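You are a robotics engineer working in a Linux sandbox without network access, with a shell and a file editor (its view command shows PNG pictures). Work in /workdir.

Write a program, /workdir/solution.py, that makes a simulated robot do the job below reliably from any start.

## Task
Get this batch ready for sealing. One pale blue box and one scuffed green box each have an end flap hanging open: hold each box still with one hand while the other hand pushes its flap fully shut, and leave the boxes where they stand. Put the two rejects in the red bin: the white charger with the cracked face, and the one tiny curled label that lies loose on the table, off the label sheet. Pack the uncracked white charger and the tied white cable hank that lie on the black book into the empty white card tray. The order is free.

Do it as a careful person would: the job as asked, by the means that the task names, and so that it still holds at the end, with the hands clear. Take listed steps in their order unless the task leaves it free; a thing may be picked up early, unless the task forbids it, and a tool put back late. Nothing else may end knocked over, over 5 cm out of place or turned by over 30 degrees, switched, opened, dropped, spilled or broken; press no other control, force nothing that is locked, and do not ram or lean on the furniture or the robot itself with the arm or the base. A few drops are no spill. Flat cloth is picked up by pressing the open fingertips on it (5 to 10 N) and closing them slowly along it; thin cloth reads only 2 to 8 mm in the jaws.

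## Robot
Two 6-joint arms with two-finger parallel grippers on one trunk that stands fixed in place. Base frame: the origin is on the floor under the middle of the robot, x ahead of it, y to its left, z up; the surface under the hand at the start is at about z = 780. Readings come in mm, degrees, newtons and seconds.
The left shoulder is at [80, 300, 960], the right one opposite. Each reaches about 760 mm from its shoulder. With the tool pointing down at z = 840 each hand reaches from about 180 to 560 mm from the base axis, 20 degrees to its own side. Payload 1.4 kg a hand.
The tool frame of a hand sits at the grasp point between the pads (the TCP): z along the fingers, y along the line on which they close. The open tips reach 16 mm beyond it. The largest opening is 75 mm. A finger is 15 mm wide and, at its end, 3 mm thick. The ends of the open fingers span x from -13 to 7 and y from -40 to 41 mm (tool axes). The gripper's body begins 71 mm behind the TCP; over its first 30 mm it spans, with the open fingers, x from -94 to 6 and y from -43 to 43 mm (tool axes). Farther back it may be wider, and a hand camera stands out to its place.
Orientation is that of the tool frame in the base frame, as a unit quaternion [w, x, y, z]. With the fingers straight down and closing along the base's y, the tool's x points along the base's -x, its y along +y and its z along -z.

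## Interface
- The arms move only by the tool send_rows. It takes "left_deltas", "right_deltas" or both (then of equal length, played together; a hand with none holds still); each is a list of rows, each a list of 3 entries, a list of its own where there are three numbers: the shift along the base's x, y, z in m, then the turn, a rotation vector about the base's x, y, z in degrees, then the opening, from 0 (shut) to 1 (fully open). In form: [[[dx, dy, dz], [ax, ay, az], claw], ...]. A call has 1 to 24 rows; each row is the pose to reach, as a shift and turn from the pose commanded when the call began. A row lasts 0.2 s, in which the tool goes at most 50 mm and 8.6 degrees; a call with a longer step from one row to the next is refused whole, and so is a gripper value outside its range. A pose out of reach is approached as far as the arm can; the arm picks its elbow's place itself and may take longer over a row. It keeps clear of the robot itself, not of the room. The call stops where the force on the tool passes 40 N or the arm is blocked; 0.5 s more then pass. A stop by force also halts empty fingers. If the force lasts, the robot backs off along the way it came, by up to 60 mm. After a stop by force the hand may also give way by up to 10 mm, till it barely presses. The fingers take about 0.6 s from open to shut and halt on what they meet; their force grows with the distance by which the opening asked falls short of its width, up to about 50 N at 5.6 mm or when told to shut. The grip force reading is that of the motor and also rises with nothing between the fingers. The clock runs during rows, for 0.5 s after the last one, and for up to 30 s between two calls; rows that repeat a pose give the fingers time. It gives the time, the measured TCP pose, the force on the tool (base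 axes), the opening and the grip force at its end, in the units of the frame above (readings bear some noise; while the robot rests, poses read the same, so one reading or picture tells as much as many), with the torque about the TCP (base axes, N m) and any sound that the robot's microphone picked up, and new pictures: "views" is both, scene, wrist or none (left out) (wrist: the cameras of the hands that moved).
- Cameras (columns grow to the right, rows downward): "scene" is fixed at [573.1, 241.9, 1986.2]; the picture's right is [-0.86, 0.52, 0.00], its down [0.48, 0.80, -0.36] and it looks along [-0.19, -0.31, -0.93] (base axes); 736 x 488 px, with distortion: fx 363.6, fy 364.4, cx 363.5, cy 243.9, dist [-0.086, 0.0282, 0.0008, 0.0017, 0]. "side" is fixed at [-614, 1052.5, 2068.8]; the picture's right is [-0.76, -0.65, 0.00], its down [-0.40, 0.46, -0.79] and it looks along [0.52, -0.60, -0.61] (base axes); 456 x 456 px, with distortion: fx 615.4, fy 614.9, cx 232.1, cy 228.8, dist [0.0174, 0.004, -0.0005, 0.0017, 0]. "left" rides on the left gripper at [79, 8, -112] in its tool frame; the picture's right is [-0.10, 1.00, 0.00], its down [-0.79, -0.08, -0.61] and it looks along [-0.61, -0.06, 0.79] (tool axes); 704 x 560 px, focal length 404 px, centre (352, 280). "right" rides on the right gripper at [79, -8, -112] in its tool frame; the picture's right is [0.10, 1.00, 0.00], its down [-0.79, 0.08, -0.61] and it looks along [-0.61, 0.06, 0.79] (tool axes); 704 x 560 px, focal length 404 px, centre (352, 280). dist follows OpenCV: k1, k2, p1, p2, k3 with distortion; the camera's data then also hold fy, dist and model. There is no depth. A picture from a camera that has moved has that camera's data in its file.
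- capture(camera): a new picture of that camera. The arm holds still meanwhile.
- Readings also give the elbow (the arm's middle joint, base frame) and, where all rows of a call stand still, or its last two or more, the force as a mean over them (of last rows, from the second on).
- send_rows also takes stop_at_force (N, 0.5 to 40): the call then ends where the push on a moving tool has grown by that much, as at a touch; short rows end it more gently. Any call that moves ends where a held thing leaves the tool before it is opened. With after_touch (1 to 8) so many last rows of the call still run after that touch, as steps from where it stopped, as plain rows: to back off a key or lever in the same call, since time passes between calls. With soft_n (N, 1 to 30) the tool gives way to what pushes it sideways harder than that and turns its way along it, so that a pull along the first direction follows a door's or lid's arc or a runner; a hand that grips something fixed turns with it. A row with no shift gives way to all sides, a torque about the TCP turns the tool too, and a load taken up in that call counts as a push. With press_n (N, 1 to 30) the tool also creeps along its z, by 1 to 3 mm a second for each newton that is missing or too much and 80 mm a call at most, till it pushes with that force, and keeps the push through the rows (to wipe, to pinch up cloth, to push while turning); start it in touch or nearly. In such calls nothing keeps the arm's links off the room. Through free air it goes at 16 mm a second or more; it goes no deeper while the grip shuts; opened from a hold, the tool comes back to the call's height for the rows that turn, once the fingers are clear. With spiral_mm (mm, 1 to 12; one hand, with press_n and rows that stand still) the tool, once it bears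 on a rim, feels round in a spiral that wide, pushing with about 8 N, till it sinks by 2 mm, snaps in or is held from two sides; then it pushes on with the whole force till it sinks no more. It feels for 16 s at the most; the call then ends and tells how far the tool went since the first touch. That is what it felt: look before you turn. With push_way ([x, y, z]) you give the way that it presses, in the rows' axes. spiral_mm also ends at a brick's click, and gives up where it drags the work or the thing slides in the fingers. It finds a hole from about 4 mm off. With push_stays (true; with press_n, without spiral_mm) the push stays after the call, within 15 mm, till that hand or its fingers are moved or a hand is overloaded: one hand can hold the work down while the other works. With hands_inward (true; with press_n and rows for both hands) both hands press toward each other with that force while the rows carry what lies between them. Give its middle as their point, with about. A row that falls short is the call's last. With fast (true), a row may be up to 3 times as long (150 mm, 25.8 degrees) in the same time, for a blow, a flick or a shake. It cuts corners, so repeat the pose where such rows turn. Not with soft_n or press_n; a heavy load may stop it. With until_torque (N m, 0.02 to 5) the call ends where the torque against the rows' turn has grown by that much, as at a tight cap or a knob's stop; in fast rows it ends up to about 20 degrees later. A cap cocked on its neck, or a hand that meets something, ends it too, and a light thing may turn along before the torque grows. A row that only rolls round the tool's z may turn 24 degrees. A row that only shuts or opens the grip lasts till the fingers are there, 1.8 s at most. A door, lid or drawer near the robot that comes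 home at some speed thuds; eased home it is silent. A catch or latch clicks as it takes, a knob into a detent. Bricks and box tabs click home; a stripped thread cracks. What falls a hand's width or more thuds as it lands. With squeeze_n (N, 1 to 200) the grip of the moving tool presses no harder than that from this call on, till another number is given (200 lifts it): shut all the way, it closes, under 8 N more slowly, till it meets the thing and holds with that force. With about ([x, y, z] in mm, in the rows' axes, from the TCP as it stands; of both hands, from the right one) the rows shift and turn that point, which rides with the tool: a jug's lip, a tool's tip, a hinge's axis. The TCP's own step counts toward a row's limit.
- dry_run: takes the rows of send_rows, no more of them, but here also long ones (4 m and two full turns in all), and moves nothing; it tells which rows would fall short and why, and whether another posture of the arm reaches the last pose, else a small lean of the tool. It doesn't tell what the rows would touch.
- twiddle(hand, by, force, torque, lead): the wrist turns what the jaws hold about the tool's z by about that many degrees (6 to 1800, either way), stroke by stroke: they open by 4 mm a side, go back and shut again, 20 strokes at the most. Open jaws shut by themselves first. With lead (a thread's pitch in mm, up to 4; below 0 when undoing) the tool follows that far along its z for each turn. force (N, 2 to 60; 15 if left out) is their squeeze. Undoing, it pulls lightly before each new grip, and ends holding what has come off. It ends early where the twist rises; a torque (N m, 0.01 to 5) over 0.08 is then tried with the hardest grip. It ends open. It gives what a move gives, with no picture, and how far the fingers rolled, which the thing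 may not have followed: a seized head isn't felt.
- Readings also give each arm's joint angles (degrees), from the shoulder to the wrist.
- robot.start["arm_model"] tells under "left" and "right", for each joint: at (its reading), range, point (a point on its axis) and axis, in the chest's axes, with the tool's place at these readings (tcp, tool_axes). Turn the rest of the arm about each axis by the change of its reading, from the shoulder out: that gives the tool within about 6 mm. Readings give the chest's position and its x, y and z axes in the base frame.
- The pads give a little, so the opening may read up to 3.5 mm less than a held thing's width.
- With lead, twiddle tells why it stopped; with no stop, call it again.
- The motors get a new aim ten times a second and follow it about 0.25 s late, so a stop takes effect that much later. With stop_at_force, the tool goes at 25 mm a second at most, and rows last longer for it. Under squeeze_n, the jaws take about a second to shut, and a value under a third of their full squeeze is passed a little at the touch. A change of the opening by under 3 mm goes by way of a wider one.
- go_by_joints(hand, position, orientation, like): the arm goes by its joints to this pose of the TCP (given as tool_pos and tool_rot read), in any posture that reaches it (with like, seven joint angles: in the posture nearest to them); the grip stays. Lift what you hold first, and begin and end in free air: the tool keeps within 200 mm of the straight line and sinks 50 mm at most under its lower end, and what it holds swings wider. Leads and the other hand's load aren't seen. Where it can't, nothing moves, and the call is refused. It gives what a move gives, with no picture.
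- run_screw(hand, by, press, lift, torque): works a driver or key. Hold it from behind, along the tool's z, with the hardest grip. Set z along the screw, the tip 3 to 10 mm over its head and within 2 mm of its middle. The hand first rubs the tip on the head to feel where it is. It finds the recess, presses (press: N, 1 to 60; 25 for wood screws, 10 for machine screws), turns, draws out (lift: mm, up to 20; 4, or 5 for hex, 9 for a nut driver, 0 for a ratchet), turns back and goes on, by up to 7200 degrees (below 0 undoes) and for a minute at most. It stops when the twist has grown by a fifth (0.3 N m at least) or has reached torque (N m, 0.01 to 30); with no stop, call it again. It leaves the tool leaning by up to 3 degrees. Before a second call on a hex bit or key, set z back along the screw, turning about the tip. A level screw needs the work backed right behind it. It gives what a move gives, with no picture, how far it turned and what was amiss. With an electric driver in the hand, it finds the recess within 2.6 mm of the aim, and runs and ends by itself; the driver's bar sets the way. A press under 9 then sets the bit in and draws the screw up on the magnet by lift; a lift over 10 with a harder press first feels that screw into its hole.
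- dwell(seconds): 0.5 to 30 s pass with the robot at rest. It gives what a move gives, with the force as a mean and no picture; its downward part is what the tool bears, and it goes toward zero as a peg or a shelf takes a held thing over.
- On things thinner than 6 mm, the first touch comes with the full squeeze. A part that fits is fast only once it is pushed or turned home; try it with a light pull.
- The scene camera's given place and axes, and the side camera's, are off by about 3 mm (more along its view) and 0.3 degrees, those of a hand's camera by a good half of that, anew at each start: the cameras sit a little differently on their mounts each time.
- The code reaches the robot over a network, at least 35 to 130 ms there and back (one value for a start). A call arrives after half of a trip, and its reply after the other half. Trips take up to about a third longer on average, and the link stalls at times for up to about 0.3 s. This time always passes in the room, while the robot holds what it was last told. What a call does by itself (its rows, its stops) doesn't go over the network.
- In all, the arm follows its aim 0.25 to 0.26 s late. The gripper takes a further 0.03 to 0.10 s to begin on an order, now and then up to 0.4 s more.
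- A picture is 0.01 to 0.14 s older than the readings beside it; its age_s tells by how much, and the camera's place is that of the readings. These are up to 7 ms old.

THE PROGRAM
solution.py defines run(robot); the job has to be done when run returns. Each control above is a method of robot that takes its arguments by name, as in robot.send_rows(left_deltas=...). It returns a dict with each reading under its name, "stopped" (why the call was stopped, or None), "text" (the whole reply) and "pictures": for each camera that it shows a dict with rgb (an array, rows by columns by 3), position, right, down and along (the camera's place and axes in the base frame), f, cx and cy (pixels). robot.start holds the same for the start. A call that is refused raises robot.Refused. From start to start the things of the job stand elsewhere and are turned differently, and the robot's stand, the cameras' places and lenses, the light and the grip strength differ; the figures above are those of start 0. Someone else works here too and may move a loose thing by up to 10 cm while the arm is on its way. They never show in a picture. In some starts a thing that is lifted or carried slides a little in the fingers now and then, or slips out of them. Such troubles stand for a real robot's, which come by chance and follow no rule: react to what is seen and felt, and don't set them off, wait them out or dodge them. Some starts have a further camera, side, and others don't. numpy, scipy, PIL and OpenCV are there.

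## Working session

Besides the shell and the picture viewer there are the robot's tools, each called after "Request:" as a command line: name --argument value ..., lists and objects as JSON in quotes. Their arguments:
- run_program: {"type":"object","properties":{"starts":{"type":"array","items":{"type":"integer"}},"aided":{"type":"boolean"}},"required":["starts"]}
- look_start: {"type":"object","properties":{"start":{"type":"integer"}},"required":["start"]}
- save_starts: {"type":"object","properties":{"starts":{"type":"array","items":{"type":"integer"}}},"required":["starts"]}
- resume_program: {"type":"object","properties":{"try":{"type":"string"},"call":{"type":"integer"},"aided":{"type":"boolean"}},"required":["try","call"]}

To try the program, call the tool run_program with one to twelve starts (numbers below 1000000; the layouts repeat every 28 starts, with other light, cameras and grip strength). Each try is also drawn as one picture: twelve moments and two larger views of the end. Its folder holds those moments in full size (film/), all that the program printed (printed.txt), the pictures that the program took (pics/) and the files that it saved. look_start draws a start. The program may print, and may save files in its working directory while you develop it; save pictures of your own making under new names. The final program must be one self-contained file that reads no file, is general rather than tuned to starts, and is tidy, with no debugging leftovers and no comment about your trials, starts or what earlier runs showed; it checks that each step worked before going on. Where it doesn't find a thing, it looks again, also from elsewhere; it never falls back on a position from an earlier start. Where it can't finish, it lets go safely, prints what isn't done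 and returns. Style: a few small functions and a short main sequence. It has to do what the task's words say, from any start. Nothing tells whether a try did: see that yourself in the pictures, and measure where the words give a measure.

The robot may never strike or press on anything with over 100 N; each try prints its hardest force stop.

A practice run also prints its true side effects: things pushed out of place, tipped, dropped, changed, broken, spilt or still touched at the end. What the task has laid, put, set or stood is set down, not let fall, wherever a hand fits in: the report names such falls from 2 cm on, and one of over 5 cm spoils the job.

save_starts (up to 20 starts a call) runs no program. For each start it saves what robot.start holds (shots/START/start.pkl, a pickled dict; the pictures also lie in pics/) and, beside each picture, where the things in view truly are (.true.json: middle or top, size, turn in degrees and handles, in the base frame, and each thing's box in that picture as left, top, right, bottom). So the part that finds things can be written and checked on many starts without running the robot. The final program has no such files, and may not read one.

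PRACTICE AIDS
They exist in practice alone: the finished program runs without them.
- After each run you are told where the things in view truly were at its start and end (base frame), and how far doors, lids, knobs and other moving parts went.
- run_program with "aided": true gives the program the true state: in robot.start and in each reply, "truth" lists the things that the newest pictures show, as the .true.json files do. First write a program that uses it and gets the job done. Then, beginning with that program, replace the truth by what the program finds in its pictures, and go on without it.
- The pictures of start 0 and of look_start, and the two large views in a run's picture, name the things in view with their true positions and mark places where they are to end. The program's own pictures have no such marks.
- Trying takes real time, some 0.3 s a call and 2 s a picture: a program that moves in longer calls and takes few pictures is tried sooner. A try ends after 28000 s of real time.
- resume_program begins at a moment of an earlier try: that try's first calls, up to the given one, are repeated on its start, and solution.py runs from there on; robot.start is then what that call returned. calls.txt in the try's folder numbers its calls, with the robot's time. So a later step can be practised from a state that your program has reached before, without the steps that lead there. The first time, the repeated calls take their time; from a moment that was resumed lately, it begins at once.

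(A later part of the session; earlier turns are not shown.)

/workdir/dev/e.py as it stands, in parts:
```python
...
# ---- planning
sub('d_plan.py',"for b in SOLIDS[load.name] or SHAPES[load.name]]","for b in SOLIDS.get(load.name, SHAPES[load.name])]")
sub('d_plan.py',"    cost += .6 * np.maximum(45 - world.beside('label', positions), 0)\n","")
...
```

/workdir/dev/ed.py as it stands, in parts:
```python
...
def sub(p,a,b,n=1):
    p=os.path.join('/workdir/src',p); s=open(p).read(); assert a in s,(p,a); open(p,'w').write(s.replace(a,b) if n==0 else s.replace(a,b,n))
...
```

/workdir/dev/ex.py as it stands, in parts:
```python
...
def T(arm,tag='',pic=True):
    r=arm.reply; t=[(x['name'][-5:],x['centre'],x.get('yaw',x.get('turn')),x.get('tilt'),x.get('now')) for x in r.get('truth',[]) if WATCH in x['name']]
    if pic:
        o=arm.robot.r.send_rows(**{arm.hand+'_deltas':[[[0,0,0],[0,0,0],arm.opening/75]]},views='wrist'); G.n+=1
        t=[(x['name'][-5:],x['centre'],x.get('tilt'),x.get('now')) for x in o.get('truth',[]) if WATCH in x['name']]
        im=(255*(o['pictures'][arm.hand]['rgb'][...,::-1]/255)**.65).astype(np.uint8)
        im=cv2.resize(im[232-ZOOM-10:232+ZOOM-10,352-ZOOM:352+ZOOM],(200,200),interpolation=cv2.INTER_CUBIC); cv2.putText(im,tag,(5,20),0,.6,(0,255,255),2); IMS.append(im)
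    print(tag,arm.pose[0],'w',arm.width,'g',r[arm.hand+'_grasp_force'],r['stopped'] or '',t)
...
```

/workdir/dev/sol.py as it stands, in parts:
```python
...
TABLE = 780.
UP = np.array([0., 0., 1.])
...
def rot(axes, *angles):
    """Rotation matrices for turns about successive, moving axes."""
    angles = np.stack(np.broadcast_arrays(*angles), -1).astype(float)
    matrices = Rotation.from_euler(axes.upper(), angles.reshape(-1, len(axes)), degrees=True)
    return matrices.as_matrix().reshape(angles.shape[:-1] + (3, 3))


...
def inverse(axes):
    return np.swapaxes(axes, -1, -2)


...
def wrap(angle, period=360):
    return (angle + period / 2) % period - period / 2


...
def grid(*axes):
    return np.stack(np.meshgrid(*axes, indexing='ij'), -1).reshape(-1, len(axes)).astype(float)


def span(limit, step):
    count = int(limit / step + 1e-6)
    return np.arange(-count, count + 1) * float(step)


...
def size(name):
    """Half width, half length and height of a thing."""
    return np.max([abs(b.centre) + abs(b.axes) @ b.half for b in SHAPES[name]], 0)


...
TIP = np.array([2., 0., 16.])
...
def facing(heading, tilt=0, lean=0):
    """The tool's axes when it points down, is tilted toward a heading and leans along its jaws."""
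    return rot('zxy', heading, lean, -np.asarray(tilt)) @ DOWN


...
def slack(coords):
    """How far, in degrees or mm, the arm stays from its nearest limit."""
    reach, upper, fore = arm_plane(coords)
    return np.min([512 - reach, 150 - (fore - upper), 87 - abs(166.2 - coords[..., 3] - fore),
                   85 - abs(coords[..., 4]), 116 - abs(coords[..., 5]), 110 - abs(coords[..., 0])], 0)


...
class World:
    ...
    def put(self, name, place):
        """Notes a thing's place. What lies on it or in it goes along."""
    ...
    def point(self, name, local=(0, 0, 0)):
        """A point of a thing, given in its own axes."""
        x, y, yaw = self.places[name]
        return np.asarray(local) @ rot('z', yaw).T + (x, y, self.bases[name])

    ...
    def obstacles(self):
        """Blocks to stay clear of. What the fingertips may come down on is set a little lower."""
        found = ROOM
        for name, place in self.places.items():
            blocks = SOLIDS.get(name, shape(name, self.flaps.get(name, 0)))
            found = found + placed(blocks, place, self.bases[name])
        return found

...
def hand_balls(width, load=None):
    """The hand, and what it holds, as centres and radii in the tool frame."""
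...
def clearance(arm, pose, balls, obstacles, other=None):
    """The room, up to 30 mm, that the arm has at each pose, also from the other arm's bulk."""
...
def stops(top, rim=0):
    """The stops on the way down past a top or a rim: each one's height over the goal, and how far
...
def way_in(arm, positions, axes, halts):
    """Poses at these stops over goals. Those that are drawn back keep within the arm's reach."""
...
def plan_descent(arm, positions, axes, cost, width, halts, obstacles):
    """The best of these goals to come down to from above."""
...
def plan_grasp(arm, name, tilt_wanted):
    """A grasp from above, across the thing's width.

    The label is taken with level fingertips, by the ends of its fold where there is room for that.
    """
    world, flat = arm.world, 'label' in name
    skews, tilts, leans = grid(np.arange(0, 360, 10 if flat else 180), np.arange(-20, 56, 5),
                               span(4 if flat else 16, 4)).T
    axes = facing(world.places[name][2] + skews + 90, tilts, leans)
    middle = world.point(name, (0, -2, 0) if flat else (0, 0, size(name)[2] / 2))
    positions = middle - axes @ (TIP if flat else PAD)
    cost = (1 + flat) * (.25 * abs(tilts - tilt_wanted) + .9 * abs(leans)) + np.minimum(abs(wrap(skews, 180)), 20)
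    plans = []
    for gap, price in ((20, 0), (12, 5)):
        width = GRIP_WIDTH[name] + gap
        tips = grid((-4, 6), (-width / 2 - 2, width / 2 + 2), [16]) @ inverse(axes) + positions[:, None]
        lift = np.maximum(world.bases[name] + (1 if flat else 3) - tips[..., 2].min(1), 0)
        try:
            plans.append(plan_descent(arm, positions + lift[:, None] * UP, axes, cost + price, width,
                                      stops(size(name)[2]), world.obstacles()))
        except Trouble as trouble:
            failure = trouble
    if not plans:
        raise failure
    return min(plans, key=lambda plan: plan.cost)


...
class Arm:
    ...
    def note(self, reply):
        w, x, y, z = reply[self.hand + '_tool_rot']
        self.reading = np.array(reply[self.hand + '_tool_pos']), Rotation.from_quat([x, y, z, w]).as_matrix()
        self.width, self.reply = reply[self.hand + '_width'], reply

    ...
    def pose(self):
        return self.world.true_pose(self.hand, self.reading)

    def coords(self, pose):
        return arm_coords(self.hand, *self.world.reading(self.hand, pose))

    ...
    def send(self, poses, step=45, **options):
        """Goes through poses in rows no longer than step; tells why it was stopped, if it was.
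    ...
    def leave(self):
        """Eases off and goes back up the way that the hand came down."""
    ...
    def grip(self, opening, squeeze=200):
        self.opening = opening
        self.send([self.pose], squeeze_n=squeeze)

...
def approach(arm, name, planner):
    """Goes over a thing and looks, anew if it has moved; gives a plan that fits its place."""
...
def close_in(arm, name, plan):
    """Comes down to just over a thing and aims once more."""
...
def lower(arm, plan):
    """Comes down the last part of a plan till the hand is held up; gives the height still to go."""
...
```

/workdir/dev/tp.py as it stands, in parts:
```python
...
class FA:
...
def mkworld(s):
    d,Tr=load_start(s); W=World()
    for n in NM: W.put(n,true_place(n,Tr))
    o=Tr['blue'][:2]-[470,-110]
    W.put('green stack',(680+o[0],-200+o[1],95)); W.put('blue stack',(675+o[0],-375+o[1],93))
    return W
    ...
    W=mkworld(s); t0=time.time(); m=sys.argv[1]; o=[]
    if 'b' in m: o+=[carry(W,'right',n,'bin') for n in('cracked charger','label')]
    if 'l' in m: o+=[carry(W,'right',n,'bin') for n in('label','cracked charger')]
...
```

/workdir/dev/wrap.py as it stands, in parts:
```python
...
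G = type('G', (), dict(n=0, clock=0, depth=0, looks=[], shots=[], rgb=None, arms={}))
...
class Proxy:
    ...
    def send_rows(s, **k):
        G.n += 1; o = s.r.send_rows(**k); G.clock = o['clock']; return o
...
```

Request:
resume_program --try "032_start32" --call 43 --aided true

```text
start 32: the program ran to its end; ended at 133 s after 13 calls; force stops 0; side effects: label stray end is still touched; picture: runs/034_start32/film.png
truly, at the start (base frame, mm): unsealed speaker box middle [570.0, -210.0, 811.0], turned -90.0 degrees; flap of the unsealed speaker box middle [479.0, -210.0, 801.0], turned to 51.4 degrees (shut 0.0, open 70.0); scuffed charger box middle [420.0, -40.0, 799.0], turned 0.0 degrees; flap of the scuffed charger box middle [420.0, -128.0, 802.0], turned to 47.6 degrees (shut 0.0, open 70.0); cracked wall charger middle [532.0, -370.0, 793.0], turned -15.0 degrees; reject bin top [502.0, -577.0, 784.0], turned 144.0 degrees; curled stray label middle [480.0, -350.0, 780.0], turned -90.0 degrees; wall charger middle [596.0, 219.0, 806.0], turned -74.0 degrees; card tray inside top [578.0, 36.0, 782.0], turned -159.0 degrees; tied cable hank middle [515.0, 207.0, 801.0], turned -169.0 degrees; curled stray label end middle [474.0, -350.0, 784.0], turned to -64.0 degrees (shut 0.0, open 90.0); tally book middle [550.0, 270.0, 786.0], turned 0.0 degrees; pocket speaker middle [576.0, -210.0, 805.0], turned -90.0 degrees; rear flap of the scuffed charger box middle [420.0, 34.0, 796.0], turned to 0.0 degrees (shut 0.0, open 70.0); reject bin middle [502.0, -577.0, 842.0], turned 144.0 degrees; flap of the sealed charger box marked c middle [702.0, -321.0, 832.0], turned to 0.0 degrees (shut 0.0, open 70.0)
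truly, at the end (base frame, mm): unsealed speaker box middle [570.0, -210.0, 811.0], turned -90.0 degrees; flap of the unsealed speaker box middle [479.0, -210.0, 801.0], turned to 51.4 degrees (shut 0.0, open 70.0); scuffed charger box middle [420.0, -40.0, 799.0], turned 0.0 degrees; flap of the scuffed charger box middle [420.0, -128.0, 802.0], turned to 47.6 degrees (shut 0.0, open 70.0); cracked wall charger middle [532.0, -370.0, 793.0], turned -15.0 degrees; reject bin top [502.0, -577.0, 784.0], turned 144.0 degrees; curled stray label middle [480.0, -350.0, 780.0], turned -89.0 degrees; wall charger middle [596.0, 219.0, 806.0], turned -74.0 degrees; card tray inside top [578.0, 36.0, 782.0], turned -159.0 degrees; tied cable hank middle [515.0, 207.0, 801.0], turned -169.0 degrees; curled stray label end middle [474.0, -350.0, 784.0], turned to -64.9 degrees (shut 0.0, open 90.0); pocket speaker middle [576.0, -210.0, 805.0], turned -90.0 degrees; flap of the sealed charger box marked b middle [698.0, -319.0, 799.0], turned to 0.0 degrees (shut 0.0, open 70.0); flap of the sealed charger box marked c middle [702.0, -321.0, 832.0], turned to 0.0 degrees (shut 0.0, open 70.0); reject bin middle [502.0, -577.0, 842.0], turned 144.0 degrees; flap of the sealed speaker box marked d middle [709.0, -430.0, 812.0], turned to 0.0 degrees (shut 0.0, open 70.0)
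truly, parts that move: flap of the unsealed speaker box turns from 0 (shut) to 70 (open) degrees: 51.4 at the start, 51.4 to 51.4 on the way, 51.4 at the end; flap of the scuffed charger box turns from 0 (shut) to 70 (open) degrees: 47.6 at the start, 47.6 to 47.6 on the way, 47.6 at the end; curled stray label end turns from 0 (shut) to 90 (open) degrees: -64 at the start, -64.9 to -64 on the way, -64.9 at the end; rear flap of the scuffed charger box turns from 0 (shut) to 70 (open) degrees: 0 at the start, 0 to 0 on the way, 0 at the end; flap of the sealed charger box marked c turns from 0 (shut) to 70 (open) degrees: 0 at the start, 0 to 0 on the way, 0 at the end; flap of the sealed charger box marked b turns from 0 (shut) to 70 (open) degrees: 0 at the start, 0 to 0 on the way, 0 at the end; flap of the sealed speaker box marked f turns from 0 (shut) to 70 (open) degrees: -0 at the start, -0 to -0 on the way, -0 at the end; end of the label in the first column of the first  turns from 0 (shut) to 90 (open) degrees: -0 at the start, -0 to -0 on the way, -0 at the end
0 [ 475.1 -351.3  797.1] w 32.3 g 0.1  [('label', [480.0, -350.0, 780.0], 0, None), ('l end', [474.0, -350.0, 784.0], None, -64.0)]
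122.0 g26 [ 474.9 -351.6  796.2] w 26.5 g 0.1  [('label', [480.0, -350.0, 780.0], 0, None), ('l end', [474.0, -350.0, 784.0], None, -64.0)]
124.1 g22 [ 474.9 -351.8  796.2] w 20.4 g 0.5  [('label', [480.0, -350.0, 780.0], 0, None), ('l end', [474.0, -350.0, 784.0], None, -64.0)]
126.2 g19 [ 474.9 -352.5  796.2] w 19.4 g 0.0  [('label', [480.0, -350.0, 780.0], 0, None), ('l end', [474.0, -350.0, 784.0], None, -64.0)]
128.3 g16 [ 475.1 -352.   796.3] w 16.7 g 0.1  [('label', [480.0, -350.0, 780.0], 0, None), ('l end', [474.0, -350.0, 784.0], None, -64.0)]
129.9 g13 [ 475.  -352.2  796.2] w 13.6 g 0.6  [('label', [480.0, -350.0, 780.0], 0, None), ('l end', [474.0, -350.0, 784.0], None, -64.1)]
132.0 g10 [ 474.8 -352.3  796.2] w 11.9 g 6.0  [('label', [480.0, -350.0, 780.0], 2, None), ('l end', [474.0, -350.0, 784.0], None, -64.9)]
[{'name': 'curled stray label', 'centre': [480.0, -350.0, 780.0], 'size': [12.0, 9.0, 0.0], 'yaw': -89.0, 'tilt': 2, 'foot_top_z': [780.0, 781.0]}, {'name': 'curled stray label end', 'centre': [474.0, -350.0, 784.0], 'moves': 'turns', 'axis': [0.01, -1.0, 0.03], 'pivot': [476.0, -350.0, 780.0], 'now': -64.9, 'shut_open': [0.0, 90.0]}]
```

```bash
cd /workdir/dev; cat > b.py <<'E'
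def body(robot,left,right,world):
    a=right
    a.grip(0,2); print(a.reply['clock'],a.reply['text'][-400:]); T(a,'g')
    a.grip(0,2); print(a.reply['clock']); T(a,'g')
E
python3 ex.py 032_start32 40 b.py; for r in ../runs/02[34]_start* ../runs/032*; do echo -n "$(basename $r) "; awk '/> pick_up right label/{f=1} f&&/^ +[0-9]+ +[0-9.]+ r/{t0=t1; t1=$2; if(g){print t1-t0, $0; exit}} f&&/=lower/{g=1}' $r/log.txt | cut -c1-140; done
```

```text
023_start29 2.7     42 114.3 r 1 [ 482.2 -296.4  797.8] err [-0.4  0.5 -0.4] 0.3 F [5.7 0.2 2. ] w 11.8 G 
023_start34 2.2     45 117.8 r 1 [ 433.8 -345.4  797.7] err [-1.5  0.  -1.8] 0.4 F [-1.9 -0.9  0.7] w 11.9 G 
023_start35 2.1     45 115.3 r 1 [ 424.2 -301.8  795.9] err [ 0.9  0.6 -1.2] 0.5 F [-0.8 -0.1  0.6] w 12.0 G 
023_start41 3.1     46 121.7 r 1 [ 476.9 -299.8  798.2] err [-0.4  1.6 -0.7] 0.1 F [-0.6 -0.5  2.5] w 11.8 G 
024_start28 2.2     43 110.4 r 1 [ 372.7 -247.6  796.5] err [-0.5  1.2 -0.6] 0.5 F [-3.3  0.1  0.5] w 12.0 G 
024_start30 2.7     39 109.5 r 1 [ 379.6 -198.5  798.6] err [-1.4  1.1 -2.2] 0.7 F [0.7 0.2 0.2] w 11.8 G 
024_start31 2.7     46 123.1 r 1 [ 426.6 -249.3  799. ] err [-0.6  0.8 -1.7] 0.5 F [-1.6 -0.8  2. ] w 11.5 G 
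024_start32 2.2     49 117.7 r 1 [ 478.  -352.8  796.3] err [-2.2 -0.7  0.1] 0.5 F [ 5.4 -0.3  0.8] w 11.9 G 
024_start33 2.9     44 115.8 r 1 [ 427.3 -247.7  797.6] err [-0.7  0.9 -1.5] 0.3 F [-0.1  0.2  0.6] w 11.8 G 
024_start36 2.6     41 113.6 r 1 [ 477.1 -204.3  797.8] err [-0.8  1.4 -1.7] 0.7 F [-1.7 -0.6  1.9] w 11.9 G 
024_start37 3     44 114.4 r 1 [ 475.2 -292.7  802.2] err [-4.   1.9 -1.4] 1.1 F [-1.7 -0.3  1.7] w 0.0 G 
024_start38 024_start39 2     43 111.6 r 1 [ 377.5 -301.1  797.9] err [-0.   0.4 -1. ] 0.2 F [1.1 0.  1.5] w 12.2 G 
024_start40 2.2     42 110.4 r 1 [ 381.3 -252.7  797. ] err [-0.9  0.5 -1.9] 0.4 F [1.5 0.2 3.6] w 12.0 G 
024_start42 2.5     43 115.0 r 1 [ 481.5 -248.2  800.7] err [-0.7 -0.1 -2.3] 0.4 F [0.3 0.5 0.7] w 0.0 G 
024_start43 2.7     42 116.7 r 1 [ 478.2 -298.9  797.1] err [-1.5 -0.5 -1.6] 0.3 F [-1.2 -0.2  1.5] w 11.8 G 
032_start32 5.6     44 125.8 r 1 [ 475.4 -351.2  797. ] err [-0.4 -0.8 -0.8] 0.5 F [0.9 0.1 2.3] w 13.6 G 
032_start37 2.3     45 129.9 r 1 [ 472.4 -295.7  797. ] err [3.8 0.5 1.1] 0.8 F [-3.3 -0.7  1.2] w 0.0 G 
032_start38 2.8     50 137.8 r 1 [ 474.7 -198.8  796.4] err [ 3.6  1.9 -0.7] 1.0 F [1.7 0.9 1.8] w 11.7 G 
032_start42 2.6     48 129.8 r 1 [ 473.7 -247.7  796.8] err [ 1.4 -0.3  0. ] 0.3 F [-1.7  1.1  1.3] w 0.0 G 
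```

Request:
resume_program --try "032_start32" --call 43 --aided true

```text
start 32: the program ran to its end; ended at 129 s after 4 calls; force stops 0; side effects: label stray end is still touched; picture: runs/035_start32/film.png
truly, at the start (base frame, mm): unsealed speaker box middle [570.0, -210.0, 811.0], turned -90.0 degrees; flap of the unsealed speaker box middle [479.0, -210.0, 801.0], turned to 51.4 degrees (shut 0.0, open 70.0); scuffed charger box middle [420.0, -40.0, 799.0], turned 0.0 degrees; flap of the scuffed charger box middle [420.0, -128.0, 802.0], turned to 47.6 degrees (shut 0.0, open 70.0); cracked wall charger middle [532.0, -370.0, 793.0], turned -15.0 degrees; reject bin top [502.0, -577.0, 784.0], turned 144.0 degrees; curled stray label middle [480.0, -350.0, 780.0], turned -90.0 degrees; wall charger middle [596.0, 219.0, 806.0], turned -74.0 degrees; card tray inside top [578.0, 36.0, 782.0], turned -159.0 degrees; tied cable hank middle [515.0, 207.0, 801.0], turned -169.0 degrees; curled stray label end middle [474.0, -350.0, 784.0], turned to -64.0 degrees (shut 0.0, open 90.0); tally book middle [550.0, 270.0, 786.0], turned 0.0 degrees; pocket speaker middle [576.0, -210.0, 805.0], turned -90.0 degrees; rear flap of the scuffed charger box middle [420.0, 34.0, 796.0], turned to 0.0 degrees (shut 0.0, open 70.0); reject bin middle [502.0, -577.0, 842.0], turned 144.0 degrees; flap of the sealed charger box marked c middle [702.0, -321.0, 832.0], turned to 0.0 degrees (shut 0.0, open 70.0)
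truly, at the end (base frame, mm): unsealed speaker box middle [570.0, -210.0, 811.0], turned -90.0 degrees; flap of the unsealed speaker box middle [479.0, -210.0, 801.0], turned to 51.4 degrees (shut 0.0, open 70.0); scuffed charger box middle [420.0, -40.0, 799.0], turned 0.0 degrees; flap of the scuffed charger box middle [420.0, -128.0, 802.0], turned to 47.6 degrees (shut 0.0, open 70.0); cracked wall charger middle [532.0, -370.0, 793.0], turned -15.0 degrees; reject bin top [502.0, -577.0, 784.0], turned 144.0 degrees; curled stray label middle [480.0, -350.0, 780.0], turned -91.0 degrees; wall charger middle [596.0, 219.0, 806.0], turned -74.0 degrees; card tray inside top [578.0, 36.0, 782.0], turned -159.0 degrees; tied cable hank middle [515.0, 207.0, 801.0], turned -169.0 degrees; curled stray label end middle [471.0, -350.0, 780.0], turned to 0.0 degrees (shut 0.0, open 90.0); pocket speaker middle [576.0, -210.0, 805.0], turned -90.0 degrees; flap of the sealed charger box marked b middle [698.0, -319.0, 799.0], turned to 0.0 degrees (shut 0.0, open 70.0); flap of the sealed charger box marked c middle [702.0, -321.0, 832.0], turned to 0.0 degrees (shut 0.0, open 70.0); reject bin middle [502.0, -577.0, 842.0], turned 144.0 degrees; flap of the sealed speaker box marked d middle [709.0, -430.0, 812.0], turned to 0.0 degrees (shut 0.0, open 70.0)
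truly, parts that move: flap of the unsealed speaker box turns from 0 (shut) to 70 (open) degrees: 51.4 at the start, 51.4 to 51.4 on the way, 51.4 at the end; flap of the scuffed charger box turns from 0 (shut) to 70 (open) degrees: 47.6 at the start, 47.6 to 47.6 on the way, 47.6 at the end; curled stray label end turns from 0 (shut) to 90 (open) degrees: -64 at the start, -64 to 0 on the way, 0 at the end; rear flap of the scuffed charger box turns from 0 (shut) to 70 (open) degrees: 0 at the start, 0 to 0 on the way, 0 at the end; flap of the sealed charger box marked c turns from 0 (shut) to 70 (open) degrees: 0 at the start, 0 to 0 on the way, 0 at the end; flap of the sealed charger box marked b turns from 0 (shut) to 70 (open) degrees: 0 at the start, 0 to 0 on the way, 0 at the end; flap of the sealed speaker box marked d turns from 0 (shut) to 70 (open) degrees: 0 at the start, 0 to 0 on the way, 0 at the end
125.8 t_force: [0.7, -1.5, 2.4]
right_mean force: [1.01, 0.08, 1.87]
right_torque: [0.05, 0.07, 0.01]
right_width: 13.6
right_grasp_force: 1.8
right_joint angles: [-5.1, 44.6, 0.0, 84.4, 44.8, 92.1, -8.6]
right_elbow: [265.1, -318.0, 1148.0]
right joints allow a turn about the tool's z of: [130.0, -110.0]
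chest position: [-0.1, -0.1, 960.0]
chest axes: [[1.0, 0.0, 0.0], [0.0, 1.0, 0.0], [0.0, 0.0, 1.0]]
g [ 474.9 -352.   796.3] w 13.6 g 1.8  [('label', [480.0, -350.0, 780.0], 0, None), ('l end', [471.0, -350.0, 780.0], None, 0.0)]
127.9
g [ 475.1 -352.5  796.4] w 0.0 g 21.6  [('label', [480.0, -350.0, 780.0], 0, None), ('l end', [471.0, -350.0, 780.0], None, 0.0)]
```

```bash
cd /workdir/dev; cat > g9.py <<'E'
from tp import *
for s in (9,14):
  W=mkworld(s); a=FA(W,'right'); del W.places['cracked charger']
  if s==14: W=mkworld(s); a=FA(W,'right')
  name='label'; out=[]
  for width in (32,24):
    sk,ti,le=grid(span(45,5),np.arange(-25,61,5),span(8,4)).T
    axes=facing(W.places[name][2]+sk+90,ti,le); pos=W.point(name,(0,-2,2.5))-axes@TIP
    P=way_in(a,pos,axes,stops(8)); balls=hand_balls(width)
    ob=W.obstacles()
    rm=np.min([clearance(a,p,balls,ob) for p in P],0); sl=np.min([slack(a.coords(p)) for p in P],0)
    for L in (0,4,8):
      for S in (10,20,30,45):
        ok=(abs(le)<=L)&(abs(sk)<=S)&(sl>4); i=np.argmax(np.where(ok,np.minimum(rm,5)-.01*abs(ti),-99))
        print(s,'w',width,'lean<=',L,'skew<=',S,'->',sk[i],ti[i],le[i],'rm %.1f sl %.0f'%(rm[i],sl[i]))
E
python3 g9.py
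```

```text
9 w 32 lean<= 0 skew<= 10 -> 10.0 -10.0 0.0 rm -6.7 sl 9
9 w 32 lean<= 0 skew<= 20 -> 20.0 -10.0 0.0 rm -4.5 sl 10
9 w 32 lean<= 0 skew<= 30 -> 30.0 -10.0 0.0 rm -1.5 sl 11
9 w 32 lean<= 0 skew<= 45 -> -45.0 50.0 0.0 rm 4.2 sl 38
9 w 32 lean<= 4 skew<= 10 -> -10.0 55.0 -4.0 rm -5.3 sl 17
9 w 32 lean<= 4 skew<= 20 -> -20.0 50.0 -4.0 rm -3.8 sl 27
9 w 32 lean<= 4 skew<= 30 -> -30.0 50.0 -4.0 rm 0.7 sl 31
9 w 32 lean<= 4 skew<= 45 -> -45.0 50.0 0.0 rm 4.2 sl 38
9 w 32 lean<= 8 skew<= 10 -> -10.0 50.0 -8.0 rm -4.3 sl 24
9 w 32 lean<= 8 skew<= 20 -> 20.0 -15.0 -8.0 rm -0.9 sl 4
9 w 32 lean<= 8 skew<= 30 -> -30.0 50.0 -4.0 rm 0.7 sl 31
9 w 32 lean<= 8 skew<= 45 -> -45.0 50.0 0.0 rm 4.2 sl 38
9 w 24 lean<= 0 skew<= 10 -> 10.0 -10.0 0.0 rm -5.9 sl 9
9 w 24 lean<= 0 skew<= 20 -> 20.0 -10.0 0.0 rm -4.0 sl 10
9 w 24 lean<= 0 skew<= 30 -> 30.0 -10.0 0.0 rm -0.6 sl 11
9 w 24 lean<= 0 skew<= 45 -> -45.0 50.0 0.0 rm 4.1 sl 38
9 w 24 lean<= 4 skew<= 10 -> -10.0 55.0 -4.0 rm -5.3 sl 17
9 w 24 lean<= 4 skew<= 20 -> 20.0 -10.0 -4.0 rm -3.5 sl 11
9 w 24 lean<= 4 skew<= 30 -> 25.0 -15.0 -4.0 rm 1.4 sl 4
9 w 24 lean<= 4 skew<= 45 -> -45.0 50.0 0.0 rm 4.1 sl 38
9 w 24 lean<= 8 skew<= 10 -> -10.0 50.0 -8.0 rm -1.3 sl 24
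9 w 24 lean<= 8 skew<= 20 -> 20.0 -15.0 -8.0 rm 1.6 sl 4
9 w 24 lean<= 8 skew<= 30 -> 20.0 -15.0 -8.0 rm 1.6 sl 4
9 w 24 lean<= 8 skew<= 45 -> -45.0 50.0 0.0 rm 4.1 sl 38
14 w 32 lean<= 0 skew<= 10 -> 10.0 0.0 0.0 rm 5.5 sl 13
14 w 32 lean<= 0 skew<= 20 -> 10.0 0.0 0.0 rm 5.5 sl 13
14 w 32 lean<= 0 skew<= 30 -> 10.0 0.0 0.0 rm 5.5 sl 13
14 w 32 lean<= 0 skew<= 45 -> 10.0 0.0 0.0 rm 5.5 sl 13
14 w 32 lean<= 4 skew<= 10 -> 10.0 0.0 -4.0 rm 5.2 sl 13
14 w 32 lean<= 4 skew<= 20 -> 10.0 0.0 -4.0 rm 5.2 sl 13
14 w 32 lean<= 4 skew<= 30 -> 10.0 0.0 -4.0 rm 5.2 sl 13
14 w 32 lean<= 4 skew<= 45 -> 10.0 0.0 -4.0 rm 5.2 sl 13
14 w 32 lean<= 8 skew<= 10 -> 10.0 0.0 -4.0 rm 5.2 sl 13
14 w 32 lean<= 8 skew<= 20 -> 10.0 0.0 -4.0 rm 5.2 sl 13
14 w 32 lean<= 8 skew<= 30 -> 10.0 0.0 -4.0 rm 5.2 sl 13
14 w 32 lean<= 8 skew<= 45 -> 10.0 0.0 -4.0 rm 5.2 sl 13
14 w 24 lean<= 0 skew<= 10 -> 10.0 0.0 0.0 rm 5.4 sl 13
14 w 24 lean<= 0 skew<= 20 -> 10.0 0.0 0.0 rm 5.4 sl 13
14 w 24 lean<= 0 skew<= 30 -> 10.0 0.0 0.0 rm 5.4 sl 13
14 w 24 lean<= 0 skew<= 45 -> 10.0 0.0 0.0 rm 5.4 sl 13
14 w 24 lean<= 4 skew<= 10 -> 10.0 0.0 -4.0 rm 5.8 sl 13
14 w 24 lean<= 4 skew<= 20 -> 10.0 0.0 -4.0 rm 5.8 sl 13
14 w 24 lean<= 4 skew<= 30 -> 10.0 0.0 -4.0 rm 5.8 sl 13
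14 w 24 lean<= 4 skew<= 45 -> 10.0 0.0 -4.0 rm 5.8 sl 13
14 w 24 lean<= 8 skew<= 10 -> 10.0 0.0 -8.0 rm 5.0 sl 13
14 w 24 lean<= 8 skew<= 20 -> 10.0 0.0 -8.0 rm 5.0 sl 13
14 w 24 lean<= 8 skew<= 30 -> 10.0 0.0 -8.0 rm 5.0 sl 13
14 w 24 lean<= 8 skew<= 45 -> 10.0 0.0 -8.0 rm 5.0 sl 13
```

```bash
cd /workdir/dev; grep -n "> pick_up right label" -A8 ../runs/032_start38/log.txt | cut -c1-150 | head -12; cat > b.py <<'E'
def lab(arm):
    o=arm.robot.r.send_rows(**{arm.hand+'_deltas':[[[0,0,0],[0,0,0],arm.opening/75]]},views='wrist'); G.n+=1; arm.note(o)
    t={x['name'][-3:]:x for x in o.get('truth',[]) if 'stray' in x['name']}
    a,b=t.get('bel',{}),t.get('end',{})
    return a.get('centre'),a.get('yaw'),a.get('tilt'),b.get('now')
def forced(arm,skew,tilt,high,width=32):
    world=arm.world; name='label'
    skews=np.array([skew,skew+180.]); axes=facing(world.places[name][2]+skews+90,np.array([tilt,tilt]),0)
    pos=world.point(name,(0,-2,0))-axes@TIP
    tips=grid((-4,6),(-width/2-2,width/2+2),[16])@inverse(axes)+pos[:,None]
    lift=TABLE+high-tips[...,2].min(1)
    return plan_descent(arm,pos+lift[:,None]*UP,axes,np.zeros(2),width,stops(8),[])
def body(robot,left,right,world):
    a=right
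    for skew,tilt,high in CASES:
        a.leave()
        try:
            plan=approach(a,'label',lambda: forced(a,skew,tilt,high)); plan=close_in(a,'label',plan); lower(a,plan)
            z=a.pose[0][2]-plan.poses[-1][0][2]; t0=a.reply['clock']
            a.grip(0,2); w=a.width; dt=a.reply['clock']-t0; z2=a.pose[0][2]-plan.poses[-1][0][2]; g=lab(a)
            a.send([plan.poses[1]],8); a.send([(plan.poses[1][0]+20*UP,plan.poses[1][1])],8); u=lab(a); w2=a.width
            a.send([plan.poses[1]],8); lower(a,plan._replace(poses=plan.poses[:-1]+[(plan.poses[-1][0]+1.5*UP,plan.poses[-1][1])])); a.grip(w+9); a.leave(); e=lab(a)
            print((skew,tilt,high),'z %.1f %.1f dt %.1f w'%(z,z2,dt),w,w2,'grip',g,'up',u,'end',e,flush=True)
            if e[0]: world.put('label',(*(np.array(e[0][:2])+rot('z',e[1])[:2,1]*-4.5),e[1]))
            if e[3] is not None and e[3]>-20: break
        except Trouble as t: print((skew,tilt,high),t)
CASES=[(0,0,2.5),(0,0,4),(20,0,2.5),(-30,10,2.5),(30,0,2.5),(-45,50,2.5),(45,0,2.5)]
E
python3 ex.py 032_start38 44 b.py
```

```text
73:> pick_up right label bin @36
74-  plan_grasp right label [ 480.1 -189.1  798.5] head 85 tilt -5 lean -4 w 32 cost 22 slack 23 0.4s
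75-    37 109.9 r 15 [ 476.8 -184.1  893.5] err [ 8.  -0.8  6.7] 1.0 F [-1.  -0.6  1.4] w 32.0  
76-    38 110.7 r 1 [ 476.8 -184.1  893.5] err [-2.8 -2.2 -8.8] 1.1 F [-5.9 -2.9 -1.8] w 32.0  
77-    39 111.6 r 1 [ 476.8 -184.1  893.5] err [ 0.7  0.2 -2.9] 0.3 F [ 9.4  2.  -0.3] w 32.0  
78-  look 40 right True 0.96/25 jump [0.  0.  0.5] 0.1
79-  best 40 label [ 476.8 -198.   271.7] 0.81 d [-3.9 -3.5 97. ] 3.7s
80-  plan_grasp right label [ 476.8 -198.   797. ] head 2 tilt -0 lean 0 w 32 cost 8 slack 16 0.4s
81-    41 119.5 r 15 [ 476.8 -198.   892. ] err [-0.6  1.6  6.2] 1.1 F [-5.7 -1.5 -1.5] w 32.0  
```

```bash
cd /workdir/dev; sed -n 82,88p ../runs/032_start38/log.txt | cut -c1-150
```

```text
    42 120.3 r 1 [ 476.8 -198.   892. ] err [0.3 0.7 2.6] 0.4 F [-4.9 -0.9  0.4] w 32.0  
  look 43 right True 0.90/72 jump [-0.   0.1  1.3] 0.1
  best 43 label [ 476.4 -198.1  269.3] 0.87 d [-0.4 -0.2 -2.4] 3.2s
    44 126.0 r 2 [ 476.4 -198.1  820.1] err [ 2.3 -1.3  2.2] 0.3 F [ 0.  -1.   1.9] w 32.0  
  look 45 right True 0.77/39 jump [0.  0.2 0.4] 0.3
  best 45 label [ 476.1 -198.5  269.3] 0.86 d [-0.4 -0.4  0. ] 4.9s
    46 132.5 r 1 [ 476.1 -198.5  808.1] err [ 0.4 -0.4 -1.1] 0.4 F [ 0.6 -1.2  1.4] w 32.0 G 
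```

Request:
resume_program --try "032_start38" --call 42 --aided true

```text
start 38: the program ran to its end; ended at 397 s after 163 calls; force stops 0; side effects: none; picture: runs/036_start38/film.png
truly, at the start (base frame, mm): unsealed speaker box middle [570.0, -60.0, 811.0], turned -90.0 degrees; flap of the unsealed speaker box middle [479.0, -60.0, 801.0], turned to 51.4 degrees (shut 0.0, open 70.0); scuffed charger box middle [420.0, 110.0, 799.0], turned 0.0 degrees; flap of the scuffed charger box middle [420.0, 22.0, 802.0], turned to 47.6 degrees (shut 0.0, open 70.0); cracked wall charger middle [602.0, -213.0, 793.0], turned -15.0 degrees; reject bin top [528.0, -414.0, 784.0], turned -127.0 degrees; wall charger middle [512.0, 416.0, 806.0], turned -76.0 degrees; card tray inside top [572.0, 147.0, 782.0], turned -77.0 degrees; tied cable hank middle [603.0, 352.0, 801.0], turned -3.0 degrees; rear flap of the scuffed charger box middle [420.0, 184.0, 796.0], turned to 0.0 degrees (shut 0.0, open 70.0); reject bin middle [528.0, -414.0, 842.0], turned -127.0 degrees; card tray middle [420.0, 110.0, 796.0], turned 0.0 degrees; tally book middle [550.0, 420.0, 786.0], turned 0.0 degrees; card tray middle [572.0, 147.0, 793.0], turned -77.0 degrees; pocket speaker middle [576.0, -60.0, 805.0], turned -90.0 degrees; flap of the sealed speaker box marked f middle [708.0, -281.0, 874.0], turned to -0.0 degrees (shut 0.0, open 70.0)
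truly, at the end (base frame, mm): unsealed speaker box middle [570.0, -60.0, 811.0], turned -90.0 degrees; flap of the unsealed speaker box middle [479.0, -60.0, 801.0], turned to 51.4 degrees (shut 0.0, open 70.0); scuffed charger box middle [420.0, 110.0, 799.0], turned 0.0 degrees; flap of the scuffed charger box middle [420.0, 22.0, 802.0], turned to 47.6 degrees (shut 0.0, open 70.0); cracked wall charger middle [602.0, -213.0, 793.0], turned -15.0 degrees; reject bin top [528.0, -414.0, 784.0], turned -127.0 degrees; curled stray label middle [474.0, -198.0, 780.0], turned -162.0 degrees; wall charger middle [512.0, 416.0, 806.0], turned -76.0 degrees; card tray inside top [572.0, 147.0, 782.0], turned -77.0 degrees; tied cable hank middle [603.0, 352.0, 801.0], turned -3.0 degrees; pocket speaker middle [576.0, -60.0, 805.0], turned -90.0 degrees; flap of the sealed charger box marked c middle [702.0, -171.0, 832.0], turned to 0.0 degrees (shut 0.0, open 70.0); reject bin middle [528.0, -414.0, 842.0], turned -127.0 degrees; flap of the sealed charger box marked b middle [698.0, -169.0, 799.0], turned to 0.0 degrees (shut 0.0, open 70.0); seal label middle [707.0, -282.0, 899.0], turned 94.0 degrees; flap of the sealed speaker box marked f middle [708.0, -281.0, 874.0], turned to -0.0 degrees (shut 0.0, open 70.0)
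truly, parts that move: flap of the unsealed speaker box turns from 0 (shut) to 70 (open) degrees: 51.4 at the start, 51.4 to 51.4 on the way, 51.4 at the end; flap of the scuffed charger box turns from 0 (shut) to 70 (open) degrees: 47.6 at the start, 47.6 to 47.6 on the way, 47.6 at the end; rear flap of the scuffed charger box turns from 0 (shut) to 70 (open) degrees: 0 at the start, 0 to 0 on the way, 0 at the end; flap of the sealed speaker box marked f turns from 0 (shut) to 70 (open) degrees: -0 at the start, -0 to -0 on the way, -0 at the end; seal end of the sealed speaker box marked f turns from 0 (shut) to 90 (open) degrees: 90 at the start, 90 to 90 on the way, 90 at the end; flap of the loosely sealed speaker box turns from 0 (shut) to 70 (open) degrees: -0 at the start, -0 to -0 on the way, -0 at the end; flap of the sealed speaker box marked d turns from 0 (shut) to 70 (open) degrees: 0 at the start, 0 to 0 on the way, 0 at the end; flap of the sealed speaker box marked e turns from 0 (shut) to 70 (open) degrees: 0 at the start, 0 to 0 on the way, 0 at the end
(0, 0, 2.5) z -1.7 -2.3 dt 2.7 w 11.7 11.7 grip ([480.0, -200.0, 780.0], -88.0, 1, -61.8) up ([482.0, -201.0, 824.0], -89.0, 1, -60.4) end ([481.0, -201.0, 780.0], -89.0, 0, -60.5)
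(0, 0, 4) z -0.5 -3.2 dt 2.7 w 11.7 11.7 grip ([482.0, -201.0, 780.0], -90.0, 1, -60.5) up ([484.0, -200.0, 826.0], -90.0, 1, -60.4) end ([484.0, -199.0, 780.0], -90.0, 0, -60.2)
(20, 0, 2.5) z -1.9 -2.7 dt 2.4 w 0.0 0.0 grip ([481.0, -202.0, 781.0], -163.0, 5, None) up ([484.0, -200.0, 826.0], -163.0, 46, None) end ([481.0, -198.0, 780.0], -163.0, 0, None)
(-30, 10, 2.5) z 1.4 -1.1 dt 2.5 w 0.0 0.0 grip ([483.0, -199.0, 781.0], -108.0, 6, -94.7) up ([483.0, -200.0, 824.0], -108.0, 5, -94.1) end ([479.0, -197.0, 780.0], -107.0, 0, None)
(30, 0, 2.5) z -0.5 -2.3 dt 2.2 w 10.4 0.0 grip ([479.0, -197.0, 780.0], -108.0, 0, -90.0) up ([479.0, -198.0, 780.0], -117.0, 0, -87.6) end ([478.0, -197.0, 780.0], -116.0, 0, -79.2)
(-45, 50, 2.5) the label does not show at one place
(45, 0, 2.5) z 1.2 0.6 dt 2.4 w 0.0 0.0 grip ([478.0, -197.0, 781.0], -161.0, 2, None) up ([475.0, -197.0, 821.0], -162.0, 1, None) end ([474.0, -198.0, 780.0], -162.0, 0, None)
```

```bash
cd /workdir/dev; python3 - <<'E'
from ed import *
sub('d_plan.py',"""    The label is taken with level fingertips, by the ends of its fold where there is room for that.
""","""    The label is taken by its raised half alone, edge to edge where there is room for that. The
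    fingertips stay level and off the table, since they would rub it down for good.
""")
sub('d_plan.py',"""        lift = np.maximum(world.bases[name] + (1 if flat else 3) - tips[..., 2].min(1), 0)
""","""        lift = np.maximum(world.bases[name] + (.53 * size(name)[2] if flat else 3) - tips[..., 2].min(1), 0)
""")
sub('d_plan.py',"np.minimum(abs(wrap(skews, 180)), 20)","np.minimum(abs(wrap(skews, 180)), 30)")
E
sh mk.sh; echo "ONLY=['label']" >> ../solution.py; python3 -c "
from sol import *
print(size('label'),size('label face down'))"
```

```text
[6.         9.         8.08914642] [6.         7.63243287 4.8       ]
```

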